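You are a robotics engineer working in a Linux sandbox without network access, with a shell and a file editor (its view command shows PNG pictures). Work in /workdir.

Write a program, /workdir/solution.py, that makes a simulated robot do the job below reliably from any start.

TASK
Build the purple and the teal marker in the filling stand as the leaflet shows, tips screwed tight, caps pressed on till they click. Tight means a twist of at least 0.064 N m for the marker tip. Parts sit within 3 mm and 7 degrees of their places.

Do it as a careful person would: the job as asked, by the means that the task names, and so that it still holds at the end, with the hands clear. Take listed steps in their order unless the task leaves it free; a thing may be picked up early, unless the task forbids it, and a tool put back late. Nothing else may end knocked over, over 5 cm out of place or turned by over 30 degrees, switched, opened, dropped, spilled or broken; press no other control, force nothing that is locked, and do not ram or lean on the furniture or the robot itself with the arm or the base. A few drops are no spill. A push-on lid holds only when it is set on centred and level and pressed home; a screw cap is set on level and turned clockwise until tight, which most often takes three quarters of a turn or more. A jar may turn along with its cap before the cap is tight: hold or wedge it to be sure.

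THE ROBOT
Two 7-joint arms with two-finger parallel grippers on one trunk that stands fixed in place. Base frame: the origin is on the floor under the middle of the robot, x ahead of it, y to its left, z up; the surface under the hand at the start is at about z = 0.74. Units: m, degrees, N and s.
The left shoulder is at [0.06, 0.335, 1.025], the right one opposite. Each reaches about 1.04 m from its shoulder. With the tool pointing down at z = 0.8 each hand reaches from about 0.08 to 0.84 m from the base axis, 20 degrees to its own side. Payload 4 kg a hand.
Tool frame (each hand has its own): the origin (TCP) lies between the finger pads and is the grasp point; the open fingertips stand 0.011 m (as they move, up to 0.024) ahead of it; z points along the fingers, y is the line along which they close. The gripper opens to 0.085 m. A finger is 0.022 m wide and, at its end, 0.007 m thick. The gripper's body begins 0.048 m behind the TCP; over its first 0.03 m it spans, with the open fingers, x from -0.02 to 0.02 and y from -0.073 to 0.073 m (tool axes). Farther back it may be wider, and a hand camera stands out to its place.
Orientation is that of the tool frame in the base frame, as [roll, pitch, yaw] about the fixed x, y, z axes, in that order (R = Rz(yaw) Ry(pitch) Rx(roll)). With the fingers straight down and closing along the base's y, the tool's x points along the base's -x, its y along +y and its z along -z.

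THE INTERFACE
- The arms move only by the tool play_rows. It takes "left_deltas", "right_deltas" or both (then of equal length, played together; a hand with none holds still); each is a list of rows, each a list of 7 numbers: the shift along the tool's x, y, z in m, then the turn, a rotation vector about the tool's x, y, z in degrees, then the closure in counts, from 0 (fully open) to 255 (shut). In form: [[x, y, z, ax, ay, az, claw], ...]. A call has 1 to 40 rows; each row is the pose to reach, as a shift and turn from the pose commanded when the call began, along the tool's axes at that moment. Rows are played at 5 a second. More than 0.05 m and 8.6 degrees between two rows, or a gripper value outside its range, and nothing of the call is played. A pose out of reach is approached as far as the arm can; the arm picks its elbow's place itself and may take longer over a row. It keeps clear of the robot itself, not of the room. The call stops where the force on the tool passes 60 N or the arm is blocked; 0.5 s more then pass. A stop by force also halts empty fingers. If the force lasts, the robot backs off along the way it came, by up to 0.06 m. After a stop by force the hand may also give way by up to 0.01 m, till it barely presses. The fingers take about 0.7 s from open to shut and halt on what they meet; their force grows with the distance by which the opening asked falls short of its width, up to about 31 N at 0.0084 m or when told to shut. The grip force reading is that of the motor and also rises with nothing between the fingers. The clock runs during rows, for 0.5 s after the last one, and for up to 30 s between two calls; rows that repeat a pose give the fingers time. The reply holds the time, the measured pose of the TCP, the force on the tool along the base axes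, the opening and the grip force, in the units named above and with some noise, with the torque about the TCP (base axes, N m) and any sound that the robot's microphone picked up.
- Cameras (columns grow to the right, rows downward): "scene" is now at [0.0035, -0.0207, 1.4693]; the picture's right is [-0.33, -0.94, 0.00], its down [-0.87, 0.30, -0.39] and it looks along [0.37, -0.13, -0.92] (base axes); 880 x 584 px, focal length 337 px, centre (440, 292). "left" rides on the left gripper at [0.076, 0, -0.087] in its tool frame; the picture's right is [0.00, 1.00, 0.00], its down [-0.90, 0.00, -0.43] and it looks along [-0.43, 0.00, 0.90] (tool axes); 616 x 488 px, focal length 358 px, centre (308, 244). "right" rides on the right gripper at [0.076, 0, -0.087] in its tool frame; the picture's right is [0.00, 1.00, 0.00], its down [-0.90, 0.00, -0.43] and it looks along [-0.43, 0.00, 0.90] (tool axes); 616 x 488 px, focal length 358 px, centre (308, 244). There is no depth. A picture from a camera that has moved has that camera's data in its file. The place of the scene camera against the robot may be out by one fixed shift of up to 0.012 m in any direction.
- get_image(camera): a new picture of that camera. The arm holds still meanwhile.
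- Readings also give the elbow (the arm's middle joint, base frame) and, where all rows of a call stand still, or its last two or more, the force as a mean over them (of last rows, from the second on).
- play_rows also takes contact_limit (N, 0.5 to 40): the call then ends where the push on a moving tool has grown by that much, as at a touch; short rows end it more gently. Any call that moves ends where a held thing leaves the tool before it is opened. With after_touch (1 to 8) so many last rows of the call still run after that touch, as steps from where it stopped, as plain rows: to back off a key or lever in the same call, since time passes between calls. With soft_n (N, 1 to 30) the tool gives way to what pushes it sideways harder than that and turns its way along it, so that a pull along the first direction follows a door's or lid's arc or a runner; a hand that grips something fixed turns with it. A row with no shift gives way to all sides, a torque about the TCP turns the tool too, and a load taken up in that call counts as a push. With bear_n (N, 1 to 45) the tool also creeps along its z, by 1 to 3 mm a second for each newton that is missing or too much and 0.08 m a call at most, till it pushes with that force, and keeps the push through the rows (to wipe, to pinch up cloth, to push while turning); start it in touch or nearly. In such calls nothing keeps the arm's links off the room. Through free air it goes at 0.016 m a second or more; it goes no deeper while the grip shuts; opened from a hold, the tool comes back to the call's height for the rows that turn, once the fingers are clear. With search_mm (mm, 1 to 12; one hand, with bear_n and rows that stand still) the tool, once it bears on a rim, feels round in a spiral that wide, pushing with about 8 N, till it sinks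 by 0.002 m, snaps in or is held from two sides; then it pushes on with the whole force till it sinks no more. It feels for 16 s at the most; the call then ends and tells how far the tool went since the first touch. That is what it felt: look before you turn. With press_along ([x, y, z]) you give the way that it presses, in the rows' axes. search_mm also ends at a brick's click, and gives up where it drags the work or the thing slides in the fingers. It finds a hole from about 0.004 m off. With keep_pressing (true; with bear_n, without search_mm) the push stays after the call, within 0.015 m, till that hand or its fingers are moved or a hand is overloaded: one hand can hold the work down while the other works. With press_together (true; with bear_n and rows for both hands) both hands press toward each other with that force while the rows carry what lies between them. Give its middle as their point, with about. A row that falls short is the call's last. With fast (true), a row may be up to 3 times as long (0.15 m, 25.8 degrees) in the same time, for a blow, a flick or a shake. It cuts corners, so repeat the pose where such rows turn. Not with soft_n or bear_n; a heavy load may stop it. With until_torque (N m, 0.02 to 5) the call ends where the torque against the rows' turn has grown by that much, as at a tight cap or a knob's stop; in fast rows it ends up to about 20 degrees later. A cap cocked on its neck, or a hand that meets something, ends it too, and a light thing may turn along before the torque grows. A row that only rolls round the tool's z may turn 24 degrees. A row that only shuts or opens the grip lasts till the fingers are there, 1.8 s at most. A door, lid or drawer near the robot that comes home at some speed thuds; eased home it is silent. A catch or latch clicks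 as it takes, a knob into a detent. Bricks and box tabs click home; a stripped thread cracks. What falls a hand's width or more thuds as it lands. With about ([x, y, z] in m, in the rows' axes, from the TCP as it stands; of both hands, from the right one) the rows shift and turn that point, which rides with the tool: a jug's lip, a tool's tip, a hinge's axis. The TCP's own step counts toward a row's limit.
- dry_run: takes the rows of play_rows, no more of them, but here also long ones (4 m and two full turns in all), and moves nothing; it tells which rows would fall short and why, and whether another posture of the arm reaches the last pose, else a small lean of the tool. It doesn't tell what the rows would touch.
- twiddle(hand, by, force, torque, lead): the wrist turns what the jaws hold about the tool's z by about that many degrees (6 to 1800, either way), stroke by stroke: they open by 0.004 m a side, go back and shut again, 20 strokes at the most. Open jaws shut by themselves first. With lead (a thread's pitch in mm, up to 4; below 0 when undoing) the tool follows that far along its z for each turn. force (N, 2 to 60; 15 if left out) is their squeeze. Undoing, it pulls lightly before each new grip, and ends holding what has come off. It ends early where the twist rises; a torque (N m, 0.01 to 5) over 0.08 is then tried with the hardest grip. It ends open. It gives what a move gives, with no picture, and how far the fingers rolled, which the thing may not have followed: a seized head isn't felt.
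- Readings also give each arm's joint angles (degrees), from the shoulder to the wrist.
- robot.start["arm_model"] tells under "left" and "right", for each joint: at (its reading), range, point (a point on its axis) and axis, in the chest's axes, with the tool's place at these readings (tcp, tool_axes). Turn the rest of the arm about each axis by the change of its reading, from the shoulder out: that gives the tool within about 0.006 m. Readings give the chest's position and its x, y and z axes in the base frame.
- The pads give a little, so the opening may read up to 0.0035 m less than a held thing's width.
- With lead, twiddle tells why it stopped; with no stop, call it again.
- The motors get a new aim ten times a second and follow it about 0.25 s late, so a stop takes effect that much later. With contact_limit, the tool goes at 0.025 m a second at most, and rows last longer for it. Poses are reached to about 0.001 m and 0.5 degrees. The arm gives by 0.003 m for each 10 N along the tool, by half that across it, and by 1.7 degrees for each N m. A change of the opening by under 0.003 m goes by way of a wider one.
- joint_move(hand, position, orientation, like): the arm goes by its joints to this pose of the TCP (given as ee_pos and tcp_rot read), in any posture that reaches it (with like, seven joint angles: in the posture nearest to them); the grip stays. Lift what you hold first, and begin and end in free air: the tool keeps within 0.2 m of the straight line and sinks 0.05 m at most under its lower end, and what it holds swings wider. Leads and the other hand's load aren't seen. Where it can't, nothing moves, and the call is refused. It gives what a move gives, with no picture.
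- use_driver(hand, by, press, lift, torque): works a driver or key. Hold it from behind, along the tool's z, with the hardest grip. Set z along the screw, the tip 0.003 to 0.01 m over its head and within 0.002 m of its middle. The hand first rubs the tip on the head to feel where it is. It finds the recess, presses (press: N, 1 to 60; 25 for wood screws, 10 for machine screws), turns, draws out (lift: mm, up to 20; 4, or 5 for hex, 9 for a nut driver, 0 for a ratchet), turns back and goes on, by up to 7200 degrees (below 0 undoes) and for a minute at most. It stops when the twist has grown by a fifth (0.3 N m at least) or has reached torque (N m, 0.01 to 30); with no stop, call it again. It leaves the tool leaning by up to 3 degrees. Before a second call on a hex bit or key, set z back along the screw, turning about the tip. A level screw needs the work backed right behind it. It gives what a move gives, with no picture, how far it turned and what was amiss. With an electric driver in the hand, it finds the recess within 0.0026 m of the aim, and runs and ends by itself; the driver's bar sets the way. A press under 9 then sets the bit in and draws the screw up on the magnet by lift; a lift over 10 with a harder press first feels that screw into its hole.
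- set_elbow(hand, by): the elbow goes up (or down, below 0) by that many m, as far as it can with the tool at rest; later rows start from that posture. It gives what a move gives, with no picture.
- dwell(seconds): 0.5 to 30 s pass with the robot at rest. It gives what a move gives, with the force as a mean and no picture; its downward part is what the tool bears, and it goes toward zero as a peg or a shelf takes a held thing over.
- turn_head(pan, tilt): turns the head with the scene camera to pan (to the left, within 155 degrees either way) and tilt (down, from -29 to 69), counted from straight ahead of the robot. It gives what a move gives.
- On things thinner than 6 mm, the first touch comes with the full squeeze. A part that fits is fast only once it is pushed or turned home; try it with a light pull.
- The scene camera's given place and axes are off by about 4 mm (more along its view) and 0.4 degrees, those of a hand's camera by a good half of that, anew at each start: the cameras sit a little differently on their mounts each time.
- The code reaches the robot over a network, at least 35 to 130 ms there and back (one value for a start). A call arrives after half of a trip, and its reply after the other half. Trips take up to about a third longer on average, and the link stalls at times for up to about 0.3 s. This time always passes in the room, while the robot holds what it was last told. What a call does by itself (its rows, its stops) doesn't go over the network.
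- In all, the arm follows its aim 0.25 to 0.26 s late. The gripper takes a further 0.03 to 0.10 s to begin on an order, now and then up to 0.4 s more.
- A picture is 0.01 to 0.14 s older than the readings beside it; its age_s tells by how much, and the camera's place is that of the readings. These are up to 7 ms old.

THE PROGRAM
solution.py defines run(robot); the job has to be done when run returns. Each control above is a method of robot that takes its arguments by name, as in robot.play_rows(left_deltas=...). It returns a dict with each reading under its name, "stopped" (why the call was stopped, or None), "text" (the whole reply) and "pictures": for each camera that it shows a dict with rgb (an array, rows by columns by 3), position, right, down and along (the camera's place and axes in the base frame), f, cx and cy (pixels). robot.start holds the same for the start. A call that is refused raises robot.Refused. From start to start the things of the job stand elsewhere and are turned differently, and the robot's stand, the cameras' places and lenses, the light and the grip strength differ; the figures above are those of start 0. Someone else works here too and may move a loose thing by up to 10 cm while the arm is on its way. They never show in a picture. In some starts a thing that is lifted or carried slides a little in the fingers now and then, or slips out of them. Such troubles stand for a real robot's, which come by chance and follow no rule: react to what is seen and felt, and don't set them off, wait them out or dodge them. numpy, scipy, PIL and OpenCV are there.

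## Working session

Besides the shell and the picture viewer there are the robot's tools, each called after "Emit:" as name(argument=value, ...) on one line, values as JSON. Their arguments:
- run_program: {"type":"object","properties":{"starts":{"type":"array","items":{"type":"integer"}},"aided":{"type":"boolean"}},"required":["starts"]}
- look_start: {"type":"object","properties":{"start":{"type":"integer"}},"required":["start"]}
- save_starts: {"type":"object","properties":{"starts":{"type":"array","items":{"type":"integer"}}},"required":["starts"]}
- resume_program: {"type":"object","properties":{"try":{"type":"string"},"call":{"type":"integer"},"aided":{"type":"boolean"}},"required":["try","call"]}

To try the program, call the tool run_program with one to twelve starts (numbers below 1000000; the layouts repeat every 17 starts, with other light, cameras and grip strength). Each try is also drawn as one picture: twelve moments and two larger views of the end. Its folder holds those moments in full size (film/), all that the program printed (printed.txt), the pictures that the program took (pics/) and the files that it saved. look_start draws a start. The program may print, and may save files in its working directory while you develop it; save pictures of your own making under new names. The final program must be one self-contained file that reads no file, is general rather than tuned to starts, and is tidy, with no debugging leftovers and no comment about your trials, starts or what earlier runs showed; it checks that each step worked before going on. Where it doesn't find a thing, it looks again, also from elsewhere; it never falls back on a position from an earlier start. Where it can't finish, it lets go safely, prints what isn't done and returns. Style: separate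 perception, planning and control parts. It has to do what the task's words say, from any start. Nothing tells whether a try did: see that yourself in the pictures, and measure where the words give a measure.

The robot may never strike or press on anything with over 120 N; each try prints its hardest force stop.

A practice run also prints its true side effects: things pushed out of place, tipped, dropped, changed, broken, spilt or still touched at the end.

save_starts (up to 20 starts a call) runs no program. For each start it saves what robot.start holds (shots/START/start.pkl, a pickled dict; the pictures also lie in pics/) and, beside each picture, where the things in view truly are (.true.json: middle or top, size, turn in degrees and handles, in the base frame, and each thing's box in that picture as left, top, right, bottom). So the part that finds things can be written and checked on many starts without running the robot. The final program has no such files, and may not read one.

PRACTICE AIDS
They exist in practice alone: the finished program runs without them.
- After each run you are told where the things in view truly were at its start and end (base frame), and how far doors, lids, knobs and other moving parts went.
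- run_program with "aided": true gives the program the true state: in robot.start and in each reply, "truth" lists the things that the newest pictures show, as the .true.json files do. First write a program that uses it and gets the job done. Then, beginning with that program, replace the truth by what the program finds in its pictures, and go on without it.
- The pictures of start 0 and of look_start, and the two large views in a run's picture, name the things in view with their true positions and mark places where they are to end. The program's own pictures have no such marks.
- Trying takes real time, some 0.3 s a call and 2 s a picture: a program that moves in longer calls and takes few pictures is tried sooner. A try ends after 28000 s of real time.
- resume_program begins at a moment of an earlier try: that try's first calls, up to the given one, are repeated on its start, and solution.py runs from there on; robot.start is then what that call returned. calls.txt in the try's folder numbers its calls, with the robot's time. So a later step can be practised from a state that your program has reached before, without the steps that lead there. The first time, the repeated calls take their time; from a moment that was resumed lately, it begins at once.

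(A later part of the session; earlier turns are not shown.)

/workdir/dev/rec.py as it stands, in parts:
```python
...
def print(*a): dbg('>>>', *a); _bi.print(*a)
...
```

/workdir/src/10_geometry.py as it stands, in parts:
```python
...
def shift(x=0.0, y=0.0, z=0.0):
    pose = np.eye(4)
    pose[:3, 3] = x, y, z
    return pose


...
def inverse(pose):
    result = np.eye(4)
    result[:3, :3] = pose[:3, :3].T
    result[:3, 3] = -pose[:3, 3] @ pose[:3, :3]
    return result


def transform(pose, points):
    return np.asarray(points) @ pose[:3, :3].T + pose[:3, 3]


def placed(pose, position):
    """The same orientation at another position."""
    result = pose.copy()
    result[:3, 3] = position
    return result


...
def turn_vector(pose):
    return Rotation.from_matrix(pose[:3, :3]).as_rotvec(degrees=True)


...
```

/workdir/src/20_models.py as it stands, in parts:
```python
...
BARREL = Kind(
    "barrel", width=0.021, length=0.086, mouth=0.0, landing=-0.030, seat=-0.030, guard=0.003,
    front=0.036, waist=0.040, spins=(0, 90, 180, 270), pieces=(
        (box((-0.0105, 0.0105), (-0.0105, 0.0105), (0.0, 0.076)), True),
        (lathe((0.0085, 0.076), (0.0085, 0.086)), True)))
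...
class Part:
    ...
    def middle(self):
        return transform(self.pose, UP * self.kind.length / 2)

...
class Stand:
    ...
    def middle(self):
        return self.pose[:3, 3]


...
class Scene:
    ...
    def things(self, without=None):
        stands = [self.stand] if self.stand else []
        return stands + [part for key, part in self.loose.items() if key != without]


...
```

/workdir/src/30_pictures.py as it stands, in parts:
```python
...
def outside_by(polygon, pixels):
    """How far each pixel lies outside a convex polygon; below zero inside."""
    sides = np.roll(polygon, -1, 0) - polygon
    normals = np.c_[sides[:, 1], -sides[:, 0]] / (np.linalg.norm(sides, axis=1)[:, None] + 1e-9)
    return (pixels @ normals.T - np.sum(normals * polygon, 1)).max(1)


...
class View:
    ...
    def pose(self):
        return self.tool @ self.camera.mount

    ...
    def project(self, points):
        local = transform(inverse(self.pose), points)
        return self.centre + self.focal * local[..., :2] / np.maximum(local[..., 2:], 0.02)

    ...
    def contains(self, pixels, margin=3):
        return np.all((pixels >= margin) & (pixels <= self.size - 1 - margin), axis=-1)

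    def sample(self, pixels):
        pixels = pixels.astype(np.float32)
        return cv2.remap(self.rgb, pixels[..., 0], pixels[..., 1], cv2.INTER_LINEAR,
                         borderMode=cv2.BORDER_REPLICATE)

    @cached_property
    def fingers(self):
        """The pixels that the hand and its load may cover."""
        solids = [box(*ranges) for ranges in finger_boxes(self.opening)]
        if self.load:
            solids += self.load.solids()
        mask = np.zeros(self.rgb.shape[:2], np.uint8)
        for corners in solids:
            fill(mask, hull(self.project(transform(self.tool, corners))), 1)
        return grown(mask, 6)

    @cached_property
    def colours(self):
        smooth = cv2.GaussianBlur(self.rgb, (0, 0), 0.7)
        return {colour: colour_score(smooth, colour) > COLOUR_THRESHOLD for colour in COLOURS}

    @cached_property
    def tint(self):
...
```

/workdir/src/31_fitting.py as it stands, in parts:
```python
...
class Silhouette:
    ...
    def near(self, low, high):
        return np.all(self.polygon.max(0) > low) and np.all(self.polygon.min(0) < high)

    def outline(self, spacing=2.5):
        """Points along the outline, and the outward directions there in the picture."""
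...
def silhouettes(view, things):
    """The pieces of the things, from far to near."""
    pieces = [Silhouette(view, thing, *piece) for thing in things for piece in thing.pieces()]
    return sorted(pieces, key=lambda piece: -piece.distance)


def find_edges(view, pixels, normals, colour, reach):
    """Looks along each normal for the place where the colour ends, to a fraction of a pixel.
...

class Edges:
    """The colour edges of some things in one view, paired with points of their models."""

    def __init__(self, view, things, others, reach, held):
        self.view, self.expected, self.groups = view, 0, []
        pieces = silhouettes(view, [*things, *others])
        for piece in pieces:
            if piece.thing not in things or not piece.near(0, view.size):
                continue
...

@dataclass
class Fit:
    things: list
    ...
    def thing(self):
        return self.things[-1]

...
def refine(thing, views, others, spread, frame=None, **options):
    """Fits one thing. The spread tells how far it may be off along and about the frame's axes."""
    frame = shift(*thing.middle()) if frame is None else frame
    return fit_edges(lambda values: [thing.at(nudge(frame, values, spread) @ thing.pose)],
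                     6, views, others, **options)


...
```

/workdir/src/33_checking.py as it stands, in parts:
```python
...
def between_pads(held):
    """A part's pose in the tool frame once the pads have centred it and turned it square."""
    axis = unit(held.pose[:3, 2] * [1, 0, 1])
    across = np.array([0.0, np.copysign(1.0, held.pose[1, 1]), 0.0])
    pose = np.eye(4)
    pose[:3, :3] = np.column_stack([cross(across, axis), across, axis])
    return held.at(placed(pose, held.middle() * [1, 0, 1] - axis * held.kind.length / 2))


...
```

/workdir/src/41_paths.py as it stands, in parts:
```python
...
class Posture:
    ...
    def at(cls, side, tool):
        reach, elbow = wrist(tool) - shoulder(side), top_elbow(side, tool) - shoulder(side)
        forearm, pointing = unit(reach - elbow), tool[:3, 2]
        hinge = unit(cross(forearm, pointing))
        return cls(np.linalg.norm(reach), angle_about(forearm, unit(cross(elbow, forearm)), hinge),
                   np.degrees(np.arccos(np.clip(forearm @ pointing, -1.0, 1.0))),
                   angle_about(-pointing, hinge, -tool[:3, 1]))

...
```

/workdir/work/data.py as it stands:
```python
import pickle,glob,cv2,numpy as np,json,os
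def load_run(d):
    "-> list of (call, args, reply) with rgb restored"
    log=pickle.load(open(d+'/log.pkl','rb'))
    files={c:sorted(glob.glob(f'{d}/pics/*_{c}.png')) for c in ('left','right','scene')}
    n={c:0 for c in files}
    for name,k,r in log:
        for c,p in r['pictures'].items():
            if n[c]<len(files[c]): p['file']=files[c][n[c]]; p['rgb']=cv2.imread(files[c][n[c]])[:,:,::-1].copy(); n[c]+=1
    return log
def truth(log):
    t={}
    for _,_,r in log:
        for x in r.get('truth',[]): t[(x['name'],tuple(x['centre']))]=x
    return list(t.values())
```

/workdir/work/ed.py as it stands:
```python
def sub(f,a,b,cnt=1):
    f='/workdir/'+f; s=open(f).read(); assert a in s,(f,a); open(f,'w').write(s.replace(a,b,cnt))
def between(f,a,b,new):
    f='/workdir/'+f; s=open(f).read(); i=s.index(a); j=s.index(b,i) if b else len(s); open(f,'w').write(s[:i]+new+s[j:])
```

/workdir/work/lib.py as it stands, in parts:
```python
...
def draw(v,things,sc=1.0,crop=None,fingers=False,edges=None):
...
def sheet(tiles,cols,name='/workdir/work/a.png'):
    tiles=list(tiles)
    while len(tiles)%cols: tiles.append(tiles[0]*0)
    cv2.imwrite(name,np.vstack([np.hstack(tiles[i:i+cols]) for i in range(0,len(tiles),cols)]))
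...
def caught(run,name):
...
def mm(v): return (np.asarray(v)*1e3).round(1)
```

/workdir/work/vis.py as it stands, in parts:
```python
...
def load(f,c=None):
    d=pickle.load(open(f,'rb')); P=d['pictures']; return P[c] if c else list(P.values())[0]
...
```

View /workdir/work/a.png

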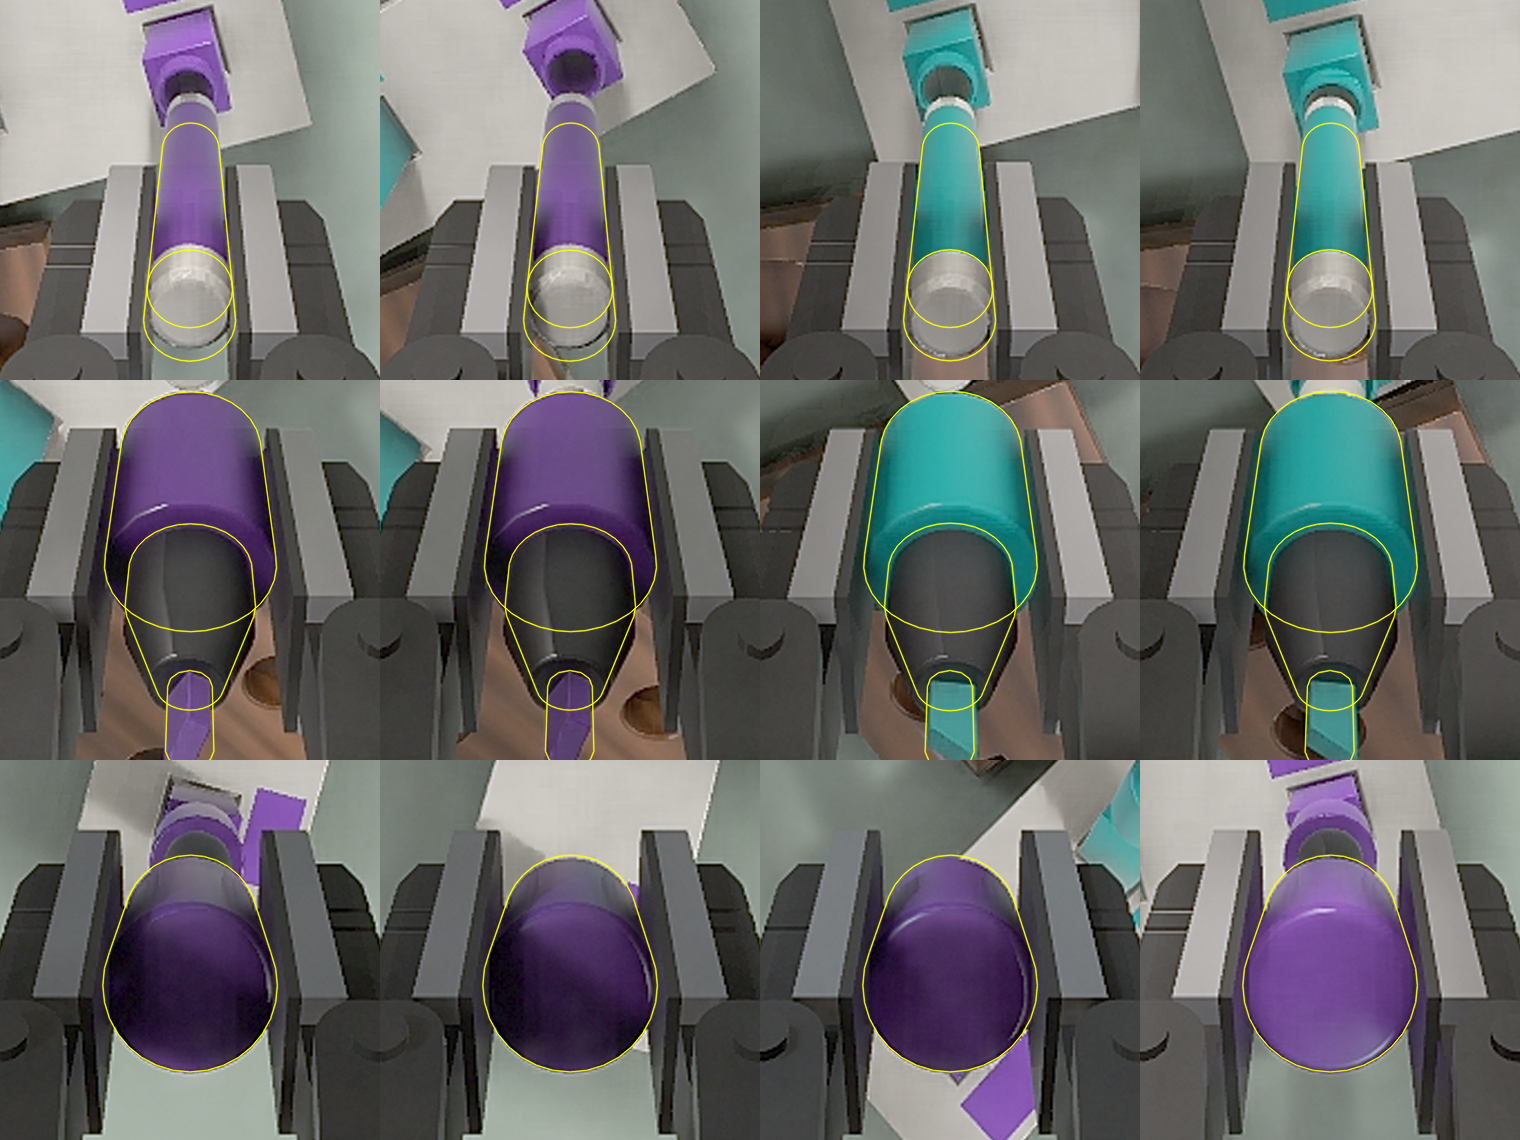

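```bash
cd /workdir/work && python - <<'E'
from ed import *
f='src/30_pictures.py'
sub(f,'''    @cached_property
    def tint(self):''','''    @cached_property
    def contours(self):
        """For each pixel, a complex number of size up to one that tells how clear an edge runs
        through it. Its angle is twice that of the edge's normal."""
        smooth = cv2.GaussianBlur(self.rgb, (0, 0), 0.8)
        slopes = (cv2.Sobel(smooth, -1, 1, 0) + 1j * cv2.Sobel(smooth, -1, 0, 1)) / (smooth + 40)
        return np.sum(slopes ** 2, -1) / (np.sum(np.abs(slopes) ** 2, -1) + 0.5 ** 2)

    @cached_property
    def tint(self):''')
f='src/31_fitting.py'
between(f,'class Edges:','@dataclass\nclass Fit','''def find_contours(view, pixels, normals, reach):
    """Like find_edges, but for the sharpest change of any kind: a glancing view of a glossy part
    shows reflections in place of its colour."""
    offsets = np.arange(-reach - 1, reach + 1.01, 0.5)
    along = np.array([-1.0, 0.0, 1.0])[:, None, None, None] * (normals[:, ::-1] * [1, -1])[:, None]
    profiles = np.log(40 + np.mean([
        view.sample(pixels[:, None] + offsets[None, :, None] * normals[:, None] + step)
        for step in along], 0))
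    change = np.linalg.norm(profiles[:, 3:] - profiles[:, :-3], axis=-1)
    middles = offsets[:-3] + 0.75
    best = 1 + np.argmax((change * (1 - 0.4 * np.abs(middles) / reach))[:, 1:-1], 1)
    before, peak, after = change[np.arange(len(pixels))[:, None], best[:, None] + (-1, 0, 1)].T
    fraction = np.clip((after - before) / np.maximum(4 * peak - 2 * (before + after), 1e-6), -1, 1)
    return middles[best] + fraction / 2, (peak > 0.1) & (peak >= np.maximum(before, after) - 0.01)


def outlines(view, things, others, held):
    """For each piece of the things: the points of its outline that the view can show, and the
    directions there that lead out of the colour. A held part's plain pieces count all round."""
    pieces = silhouettes(view, [*things, *others])
    for piece in pieces:
        if piece.thing not in things or not piece.near(0, view.size):
            continue
        points, normals = piece.outline()
        pixels = view.project(points)
        clear = view.contains(pixels, 5)
        if not held:
            clear[clear] = ~view.fingers[tuple(np.round(pixels[clear]).astype(int).T[::-1])]
        on_colour = np.zeros(len(points), bool)
        for other in pieces:
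            if other is piece or not other.near(pixels.min(0) - 3, pixels.max(0) + 3):
                continue
            outside = outside_by(other.polygon, pixels + 1.5 * normals)
            same = other.coloured and other.colour == piece.colour
            if same and not piece.coloured and other.distance > piece.distance:
                on_colour |= outside < -1.5
            elif same or other.distance < piece.distance:
                clear &= outside > 1.5
        if not piece.coloured:
            clear, normals = clear & (on_colour | held), -normals
        if clear.any():
            yield piece, points[clear], normals[clear]


class Edges:
    """The edges of some things in one view, paired with points of their models."""

    def __init__(self, view, things, others, reach, held):
        self.view, self.held, self.expected, self.groups = view, held, 0, []
        for piece, points, normals in outlines(view, things, others, held):
            pixels = view.project(points)
            offsets, found = (find_contours(view, pixels, normals, reach) if held
                              else find_edges(view, pixels, normals, piece.colour, reach))
            self.expected += len(points)
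            self.groups.append((things.index(piece.thing),
                                transform(inverse(piece.thing.pose), points[found]),
                                (pixels + offsets[:, None] * normals)[found], normals[found]))

    def errors(self, things):
        return np.concatenate([np.zeros(0)] + [
            np.sum((self.view.project(transform(things[index].pose, points)) - pixels) * normals, 1)
            for index, points, pixels, normals in self.groups
        ]) - (0.0 if self.held else self.view.camera.edge_bias)


''')
sub('src/33_checking.py','''    return held.at(placed(pose, held.middle() * [1, 0, 1] - axis * held.kind.length / 2))''','''    return Part(*held.key, placed(pose, held.middle() * [1, 0, 1] - axis * held.kind.length / 2))''')
E
cat > t9.py <<'E'
from lib import *
C=caught('014_start1','track_held'); tiles=[]; n={}; last=-9; nom=None
for i,(v,others),r in C:
    k=v.load.key
    if nom is None or nom.key!=k or (k[0] is BARREL and i-last>12): nom=Part(*k,v.load.pose)
    last=i; n[k]=n.get(k,0)+1
    if n[k]>5: continue
    p=nom.at(v.tool@nom.pose); pads=v.tool@shift(z=0.012)
    f=refine(p,[v],(),(.004,.0003,.004,0,4,0),frame=pads,reaches=(3,2,1.5),held=True)
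    q=inverse(v.tool)@f.thing.pose
    print(i,p,mm(q[:3,3]-nom.pose[:3,3]),turn_vector(q@inverse(nom.pose)).round(1)[1],f.matched,f.expected)
    if n[k]==1 or (k[0] is BARREL and n[k]==2 and k[1]=='teal'): tiles.append(draw(v,[f.thing],380,(v.project(p.middle()),100 if k[0] is not BARREL else 160),edges=Edges(v,[f.thing],(),2,True)))
sheet(tiles,4)
E
python t9.py
```

```text
33 purple barrel [-0.3  0.1  4. ] 1.8 [131] [172]
35 purple barrel [-0.3  0.1  4. ] 1.7 [134] [173]
91 teal barrel [-0.5 -0.   0.5] 0.1 [119] [156]
108 teal barrel [-0.8 -0.   0.6] 2.0 [151] [181]
110 teal barrel [-0.8 -0.   0.5] 2.2 [148] [181]
132 purple cartridge [0.3 0.2 0.7] -0.2 [85] [142]
134 purple cartridge [ 0.6  0.1 -2.5] -1.4 [93] [143]
136 purple cartridge [ 1.1  0.1 -3.3] -1.5 [93] [144]
138 purple cartridge [0.6 0.2 0. ] -0.2 [94] [143]
161 purple cartridge [-0.4  0.1 -1.6] -0.3 [90] [145]
197 teal cartridge [-1.  -0.   2.2] 0.5 [81] [143]
200 teal cartridge [ 1.4 -0.1 -3.3] -0.7 [93] [145]
219 purple tip [ 0.6 -0.  -0.7] 1.3 [146] [225]
222 purple tip [ 0.6 -0.  -0.6] 1.4 [148] [225]
254 teal tip [-0.   0.2 -0.1] 1.7 [154] [225]
256 teal tip [ 0.1  0.1 -0.5] 1.4 [147] [224]
289 purple cap [-1.4  0.   1.5] 0.7 [91] [109]
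292 purple cap [-1.5  0.   1.3] 0.3 [93] [109]
294 purple cap [-1.2 -0.   1. ] 0.0 [95] [109]
298 purple cap [-1.2  0.   0.8] 0.1 [85] [109]
300 purple cap [-1.1  0.   0.7] -0.0 [86] [109]
```

View /workdir/work/a.png

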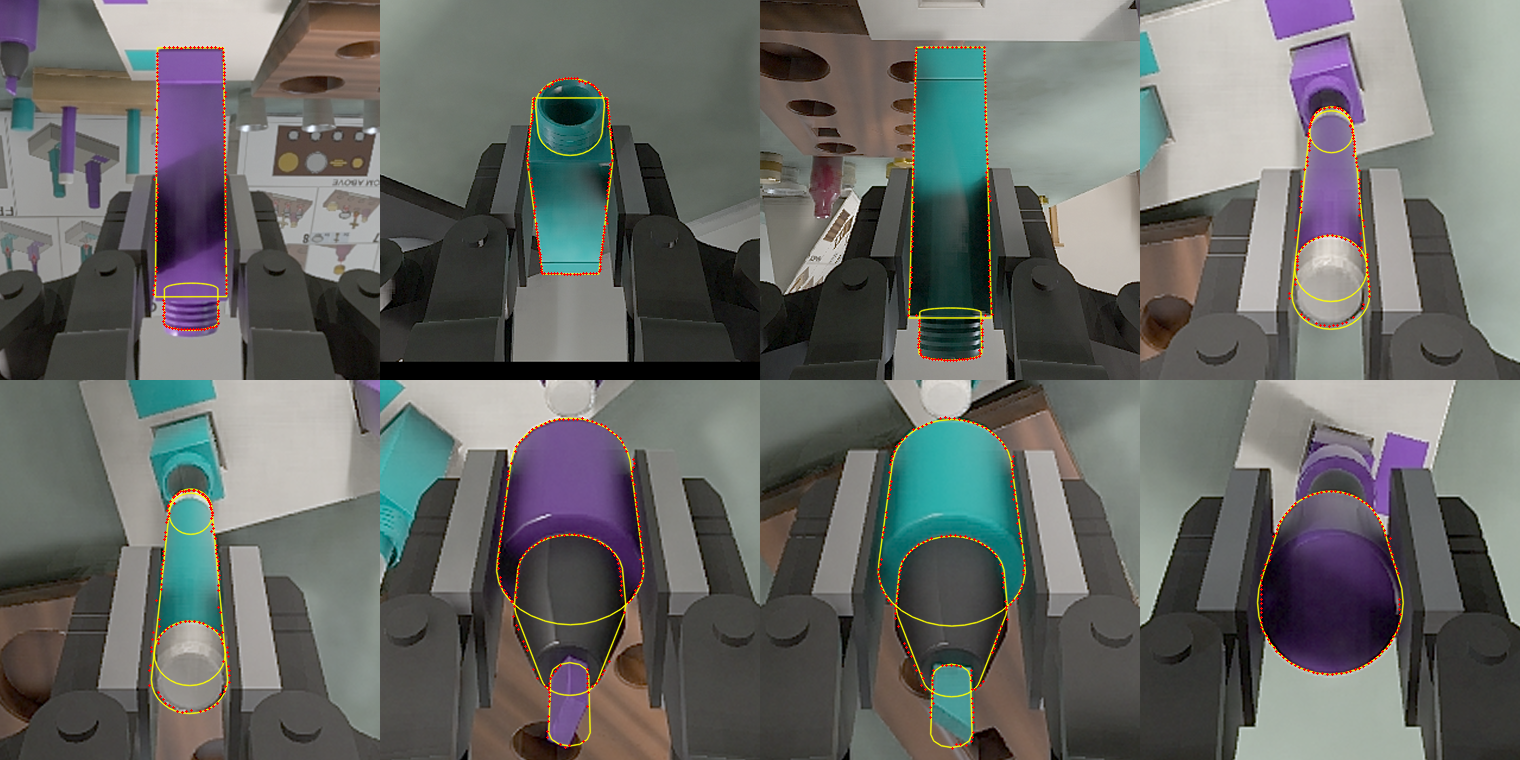

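```bash
cd /workdir; ls; wc -l src/*; ls work dev; ls runs 2>/dev/null | tail
```

```text
__pycache__
dev
pics
runs
shots
solution.py
src
start0
work
  115 src/10_geometry.py
  212 src/20_models.py
  140 src/30_pictures.py
  240 src/31_fitting.py
  149 src/32_finding.py
  101 src/33_checking.py
  196 src/41_paths.py
  184 src/42_planning.py
  128 src/50_arm.py
  343 src/60_job.py
 1808 total
dev:
hooks.py
rec.py
survey.py

work:
a.png
b.png
base.py
build.sh
c.png
c1.py
core0.py
d.png
data.py
ed.py
leaf0.png
lg.sh
lib.py
mont.py
mount0.npy
p1.py
p2.py
pr.sh
replay.py
sc0.png
sc1.png
sc2.png
t1.py
t2.py
t3.py
t4.py
t5.py
t6.py
t7.py
t8.py
t9.py
vis.py
012_start2
012_start3
012_start4
012_start5
012_start6
012_start7
012_start8
012_start9
013_start1
014_start1
```

```bash
cd /workdir; cat src/10_geometry.py src/20_models.py src/30_pictures.py
```

```text
"""Builds the purple and the teal marker in the filling stand.

The file has five parts: geometry, models of the things and of the hand, perception (what is
where), planning (how to take, carry and set it), and control (the arms and the job itself).
Poses are 4 x 4 matrices in the base frame; lengths are in metres and angles in degrees.
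"""
import itertools
from contextlib import suppress
from dataclasses import dataclass, replace
from functools import cached_property

import cv2
import numpy as np
from scipy.optimize import least_squares
from scipy.spatial.transform import Rotation

# ======================================================================================
# Geometry
# ======================================================================================

UP = np.array([0.0, 0.0, 1.0])
POINTING_DOWN = np.diag([-1.0, 1.0, -1.0, 1.0])


def unit(vector):
    return vector / max(np.linalg.norm(vector), 1e-12)


def cross(a, b):
    return np.array([a[1] * b[2] - a[2] * b[1], a[2] * b[0] - a[0] * b[2], a[0] * b[1] - a[1] * b[0]])


def wrap(angle):
    return (angle + 180.0) % 360.0 - 180.0


def angle_about(axis, first, second):
    """The angle from one vector to another, about an axis square to both."""
    return np.degrees(np.arctan2(cross(first, second) @ axis, first @ second))


def shift(x=0.0, y=0.0, z=0.0):
    pose = np.eye(4)
    pose[:3, 3] = x, y, z
    return pose


def turn(x=0.0, y=0.0, z=0.0):
    """The turn by a rotation vector."""
    pose = np.eye(4)
    pose[:3, :3] = cv2.Rodrigues(np.radians([x, y, z]))[0]
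    return pose


def swing(start, end):
    """The shortest turn that takes one unit vector to another."""
    axis = cross(start, end)
    return turn(*unit(axis) * np.degrees(np.arctan2(np.linalg.norm(axis), start @ end)))


def inverse(pose):
    result = np.eye(4)
    result[:3, :3] = pose[:3, :3].T
    result[:3, 3] = -pose[:3, 3] @ pose[:3, :3]
    return result


def transform(pose, points):
    return np.asarray(points) @ pose[:3, :3].T + pose[:3, 3]


def placed(pose, position):
    """The same orientation at another position."""
    result = pose.copy()
    result[:3, 3] = position
    return result


def raised(pose, height):
    return shift(z=height) @ pose


def turn_vector(pose):
    return Rotation.from_matrix(pose[:3, :3]).as_rotvec(degrees=True)


def gap(first, second):
    """The distance and the angle between two poses."""
    step = inverse(first) @ second
    return np.linalg.norm(step[:3, 3]), np.linalg.norm(turn_vector(step))


def blend(first, second, share):
    step = inverse(first) @ second
    return first @ shift(*step[:3, 3] * share) @ turn(*turn_vector(step) * share)


def heading(vector):
    return np.degrees(np.arctan2(vector[1], vector[0]))


def box(xs, ys, zs):
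    return np.array(list(itertools.product(xs, ys, zs)), float)


def lathe(*profile, sides=32):
    """The corners of a body of revolution about z, from (radius, height) pairs."""
    angles = np.arange(sides) * 2 * np.pi / sides
    return np.array([[r * np.cos(a), r * np.sin(a), z] for r, z in profile for a in angles])


def lattice(xs, ys, zs, spacing):
    """Points that fill a box."""
    ticks = [np.linspace(a, b, int(np.ceil(abs(b - a) / spacing)) + 1) for a, b in (xs, ys, zs)]
    return np.stack(np.meshgrid(*ticks), -1).reshape(-1, 3)


# ======================================================================================
# Models of the things and of the hand
# ======================================================================================

COLOURS = ("purple", "teal")
NOMINAL_TABLE = 0.74


def other_colour(colour):
    return COLOURS[1 - COLOURS.index(colour)]


@dataclass(frozen=True, eq=False)
class Kind:
    """A kind of part. Its frame lies in the middle of its foot, with z along its axis.
    Heights in the marker count from the stand's top."""
    name: str
    width: float
    length: float
    mouth: float       # height of the rim that its foot has to pass
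    landing: float     # height of its foot where it comes to rest when set in
    seat: float        # height of its foot in the finished marker
    guard: float       # how low the fingertips may go there
    front: float       # how near to its foot the fingers take it
    waist: float       # where they take it only to lay it elsewhere
    spins: tuple       # turns about its axis that make no difference
    pieces: tuple      # convex pieces: (corners, whether the piece has the marker's colour)


ANY_SPIN = tuple(range(0, 360, 15))
BARREL = Kind(
    "barrel", width=0.021, length=0.086, mouth=0.0, landing=-0.030, seat=-0.030, guard=0.003,
    front=0.036, waist=0.040, spins=(0, 90, 180, 270), pieces=(
        (box((-0.0105, 0.0105), (-0.0105, 0.0105), (0.0, 0.076)), True),
        (lathe((0.0085, 0.076), (0.0085, 0.086)), True)))
CARTRIDGE = Kind(
    "cartridge", width=0.012, length=0.088, mouth=0.056, landing=-0.018, seat=-0.018, guard=0.059,
    front=0.062, waist=0.044, spins=ANY_SPIN, pieces=(
        (lathe((0.006, 0.0), (0.006, 0.004)), False),
        (lathe((0.006, 0.004), (0.006, 0.080)), True),
        (lathe((0.006, 0.080), (0.006, 0.088)), False)))
TIP = Kind(
    "tip", width=0.023, length=0.055, mouth=0.056, landing=0.052, seat=0.0463, guard=0.049,
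    front=0.005, waist=0.014, spins=ANY_SPIN, pieces=(
        (lathe((0.0115, 0.0), (0.0115, 0.027), (0.0105, 0.028)), True),
        (lathe((0.0082, 0.028), (0.0082, 0.034), (0.0038, 0.046)), False),
        (lathe((0.0025, 0.046), (0.0025, 0.054), sides=12), True)))
CAP = Kind(
    "cap", width=0.023, length=0.033, mouth=0.082, landing=0.0745, seat=0.0745, guard=0.076,
    front=0.007, waist=0.016, spins=ANY_SPIN, pieces=(
        (lathe((0.0115, 0.0), (0.0115, 0.032), (0.0105, 0.033)), True),))
THREAD_PITCH = 0.002
BUILD_ORDER = (BARREL, CARTRIDGE, TIP, CAP)

# The stand's frame lies in the middle of its top, with x from the purple to the teal socket.
STAND_SIZE = (0.150, 0.075, 0.038)
SOCKET_X = {"purple": -0.040, "teal": 0.040}
PATCHES = {colour: box((x - 0.016, x + 0.016), (-0.034, -0.017), (0.0004,))
           for colour, x in SOCKET_X.items()}
BLOCK_HEIGHT = 0.028
BLOCK_FLOOR = 0.006


@dataclass(frozen=True, eq=False)
class Part:
    kind: Kind
    colour: str
    pose: np.ndarray
    bare: tuple = (0.0, 1.0)    # the stretch of its axis that no other thing covers

    def __str__(self):
        return f"{self.colour} {self.kind.name}"

    @property
    def key(self):
        return self.kind, self.colour

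    def at(self, pose):
        return replace(self, pose=pose)

    def pieces(self):
        """The convex pieces that show: (corners in the base frame, colour, whether they have it)."""
        pieces = []
        for corners, coloured in self.kind.pieces:
            heights = np.minimum(np.maximum(corners[:, 2], self.bare[0]), self.bare[1])
            if np.ptp(heights) > 0.001:
                pieces.append((transform(self.pose, np.c_[corners[:, :2], heights]),
                               self.colour, coloured))
        return pieces

    def corners(self):
        return transform(self.pose, np.vstack([corners for corners, _ in self.kind.pieces]))

    def solids(self):
        return [self.corners()]

    def middle(self):
        return transform(self.pose, UP * self.kind.length / 2)

    def lying(self):
        return abs(self.pose[2, 2]) < 0.7


def stacked(parts):
    """The parts of a marker, each cut down to what shows of it."""
    result = []
    for index, part in enumerate(parts):
        sunk = part.kind.mouth - part.kind.seat if part.kind in (BARREL, CARTRIDGE) else 0.0
        covers = [(inverse(part.pose) @ above.pose)[2, 3]
                  for above in parts[index + 1:] if above.kind in (TIP, CAP)]
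        result.append(replace(part, bare=(sunk, min(covers, default=1.0))))
    return result


@dataclass(frozen=True, eq=False)
class Stand:
    pose: np.ndarray
    built: tuple = ()           # the parts that stand in it, with poses in its own frame

    def at(self, pose):
        return replace(self, pose=pose)

    def marker(self, colour):
        return [part.at(self.pose @ part.pose) for part in self.built if part.colour == colour]

    def with_marker(self, colour, parts):
        return replace(self, built=(
            *(part for part in self.built if part.colour != colour),
            *(part.at(inverse(self.pose) @ part.pose) for part in stacked(parts))))

    def seat(self, kind, colour):
        """A part as it sits in the finished marker."""
        barrel = self.marker(colour)[:1] if kind is not BARREL else []
        base = barrel[0].pose if barrel else self.pose @ shift(x=SOCKET_X[colour], z=BARREL.seat)
        return Part(kind, colour, base @ shift(z=kind.seat - BARREL.seat))

    def height_of(self, part):
        return part.pose[2, 3] - self.pose[2, 3]

    def parts(self):
        return [part for colour in COLOURS for part in self.marker(colour)]

    def pieces(self):
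        return ([(transform(self.pose, PATCHES[colour]), colour, True) for colour in COLOURS]
                + [piece for part in self.parts() for piece in part.pieces()])

    def solids(self):
        x, y, z = STAND_SIZE
        body = transform(self.pose, box((-x / 2, x / 2), (-y / 2, y / 2), (-z, 0.0)))
        return [body] + [part.corners() for part in self.parts()]

    def middle(self):
        return self.pose[:3, 3]


@dataclass
class Scene:
    """What is known about the table."""
    table: float
    clutter: np.ndarray         # how high unknown things may stand over the table
    stand: Stand | None
    loose: dict                 # the parts that lie about, by (kind, colour)

    def things(self, without=None):
        stands = [self.stand] if self.stand else []
        return stands + [part for key, part in self.loose.items() if key != without]


FULL_OPENING = 0.0853
PAD_HALF_WIDTH = 0.011
CAMERA_IN_TOOL = np.array([0.076, 0.0, -0.087])
CAMERA_AXIS = np.array([-0.431, 0.0, 0.902])
WRIST_BEHIND_TCP = 0.31


def fingertip_reach(opening):
    """How far the fingertips stand ahead of the TCP."""
    return np.sqrt(0.0575 ** 2 - (opening / 2 - 0.0057) ** 2) - 0.033


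def finger_boxes(opening):
    """The pads and their links, as (x, y, z) ranges in the tool frame."""
    tip, inner = fingertip_reach(opening), opening / 2
    one_side = [((-0.011, 0.011), (inner, inner + 0.007), (tip - 0.018, tip)),
                ((-0.011, 0.011), (inner, inner + 0.013), (tip - 0.038, tip - 0.018)),
                ((-0.019, 0.019), (inner, inner + 0.021), (tip - 0.046, tip - 0.037)),
                ((-0.019, 0.019), (inner, inner + 0.033), (-0.048, tip - 0.045)),
                ((-0.020, 0.020), (0.006, 0.073), (-0.078, -0.048))]
    return one_side + [(xs, (-ys[1], -ys[0]), zs) for xs, ys, zs in one_side]


def fingertips(opening):
    """The front corners of the pads, in the tool frame."""
    return box((-PAD_HALF_WIDTH, PAD_HALF_WIDTH), (-opening / 2, opening / 2),
               (fingertip_reach(opening),))


HAND_BODY = np.vstack([
    lattice((-0.038, 0.038), (-0.066, 0.066), (-0.100, -0.076), 0.012),
    lattice((0.055, 0.097), (-0.020, 0.020), (-0.108, -0.066), 0.010),
    lattice((-0.078, -0.035), (-0.022, 0.022), (-0.125, -0.085), 0.012),
    lattice((0.040, 0.088), (-0.048, 0.048), (-0.178, -0.132), 0.016),
    lathe(*[(0.047, -z) for z in np.arange(0.10, 0.37, 0.02)], sides=16)])


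def hand_points(opening):
    """Points all over the hand and the wrist, in the tool frame."""
    fingers = [lattice(*ranges, 0.006 if ranges[0][1] < 0.015 else 0.011)
               for ranges in finger_boxes(opening)]
    return np.vstack(fingers + [HAND_BODY])


# ======================================================================================
# Perception: pictures
# ======================================================================================

TABLE_CHROMA = np.array([0.09, 0.0])    # what the table is white-balanced to
COLOUR_THRESHOLD = 0.28


def chroma(rgb):
    """Green against magenta and red against blue, whatever the brightness."""
    r, g, b = np.moveaxis(np.log(rgb + 6), -1, 0)
    return np.stack([g - (r + b) / 2, r - b], -1)


def colour_score(rgb, colour):
    """About 0.6 on a part of that colour and under 0.2 on anything else."""
    r, g, b = np.moveaxis(rgb, -1, 0)
    if colour == "teal":
        excess = np.minimum(g, 1.1 * b) - r
    else:
        excess = 1.1 * (np.minimum(b, 1.6 * r) - g - np.maximum(r - b, 0))
    return excess / (np.maximum(np.maximum(r, g), b) + 10)


def hull(pixels):
    return cv2.convexHull(pixels.astype(np.float32))[:, 0]


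def fill(image, polygon, value):
    cv2.fillConvexPoly(image, np.round(polygon * 16).astype(np.int32), value, shift=4)


def disc(radius):
    return cv2.getStructuringElement(cv2.MORPH_ELLIPSE, (2 * radius + 1,) * 2)


def grown(mask, radius):
    return cv2.dilate(mask.astype(np.uint8), disc(radius)) > 0


def outside_by(polygon, pixels):
    """How far each pixel lies outside a convex polygon; below zero inside."""
    sides = np.roll(polygon, -1, 0) - polygon
    normals = np.c_[sides[:, 1], -sides[:, 0]] / (np.linalg.norm(sides, axis=1)[:, None] + 1e-9)
    return (pixels @ normals.T - np.sum(normals * polygon, 1)).max(1)


class Camera:
    """What is learnt about a hand camera: its colour cast and how it sits on its mount."""

    def __init__(self, picture, tool):
        pose = shift(*picture["position"])
        pose[:3, :3] = np.column_stack([picture[axis] for axis in ("right", "down", "along")])
        self.mount = inverse(tool) @ pose
        self.mount[:3, :3] = Rotation.from_matrix(self.mount[:3, :3]).as_matrix()
        self.gains = np.ones(3, np.float32)
        self.edge_bias = 0.3
        self.calibrated = False
        view = View(picture, self, tool)
        pixels = view.project(lattice((0.25, 0.75), (-0.4, 0.4), (NOMINAL_TABLE,) * 2, 0.01))
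        upper = view.contains(pixels) & (pixels[:, 1] < view.centre[1] + 40)
        green, red = np.median(chroma(view.sample(pixels[None, upper])[0]), 0) - TABLE_CHROMA
        self.gains = np.exp([-red / 2, -green, red / 2]).astype(np.float32)


class View:
    """One picture, with the pose, the opening and the load of the hand that took it."""

    def __init__(self, picture, camera, tool, opening=FULL_OPENING, load=None):
        self.camera, self.tool, self.opening, self.load = camera, tool, opening, load
        self.rgb = np.asarray(picture["rgb"], np.float32) * camera.gains
        self.size = np.array(self.rgb.shape[1::-1])
        self.focal = picture["f"]
        self.centre = np.array([picture["cx"], picture["cy"]]) - 0.5

    @property
    def pose(self):
        return self.tool @ self.camera.mount

    def distance(self, point):
        return np.linalg.norm(point - self.pose[:3, 3])

    def project(self, points):
        local = transform(inverse(self.pose), points)
        return self.centre + self.focal * local[..., :2] / np.maximum(local[..., 2:], 0.02)

    def at_height(self, pixel, height):
        """Where the ray through a pixel meets a level plane."""
        ray = self.pose[:3, :3] @ np.append((pixel - self.centre) / self.focal, 1.0)
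        return self.pose[:3, 3] + ray * (height - self.pose[2, 3]) / min(ray[2], -0.05)

    def contains(self, pixels, margin=3):
        return np.all((pixels >= margin) & (pixels <= self.size - 1 - margin), axis=-1)

    def sample(self, pixels):
        pixels = pixels.astype(np.float32)
        return cv2.remap(self.rgb, pixels[..., 0], pixels[..., 1], cv2.INTER_LINEAR,
                         borderMode=cv2.BORDER_REPLICATE)

    @cached_property
    def fingers(self):
        """The pixels that the hand and its load may cover."""
        solids = [box(*ranges) for ranges in finger_boxes(self.opening)]
        if self.load:
            solids += self.load.solids()
        mask = np.zeros(self.rgb.shape[:2], np.uint8)
        for corners in solids:
            fill(mask, hull(self.project(transform(self.tool, corners))), 1)
        return grown(mask, 6)

    @cached_property
    def colours(self):
        smooth = cv2.GaussianBlur(self.rgb, (0, 0), 0.7)
        return {colour: colour_score(smooth, colour) > COLOUR_THRESHOLD for colour in COLOURS}

    @cached_property
    def contours(self):
        """For each pixel, a complex number of size up to one that tells how clear an edge runs
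        through it. Its angle is twice that of the edge's normal."""
        smooth = cv2.GaussianBlur(self.rgb, (0, 0), 0.8)
        slopes = (cv2.Sobel(smooth, -1, 1, 0) + 1j * cv2.Sobel(smooth, -1, 0, 1)) / (smooth + 40)
        return np.sum(slopes ** 2, -1) / (np.sum(np.abs(slopes) ** 2, -1) + 0.5 ** 2)

    @cached_property
    def tint(self):
        return chroma(cv2.GaussianBlur(self.rgb, (0, 0), 1.2)) - TABLE_CHROMA

    @cached_property
    def table(self):
        """The pixels that show bare table."""
        other = np.any(np.abs(self.tint) > (0.04, 0.28), axis=-1) | self.fingers
        return grown(~grown(other, 4), 4)

    @cached_property
    def wood(self):
        """The pixels that show a wooden block or board."""
        other = (self.tint[..., 1] < 0.35) | (self.tint[..., 0] > 0.1) | self.fingers
        return grown(~grown(other, 4), 4)
```

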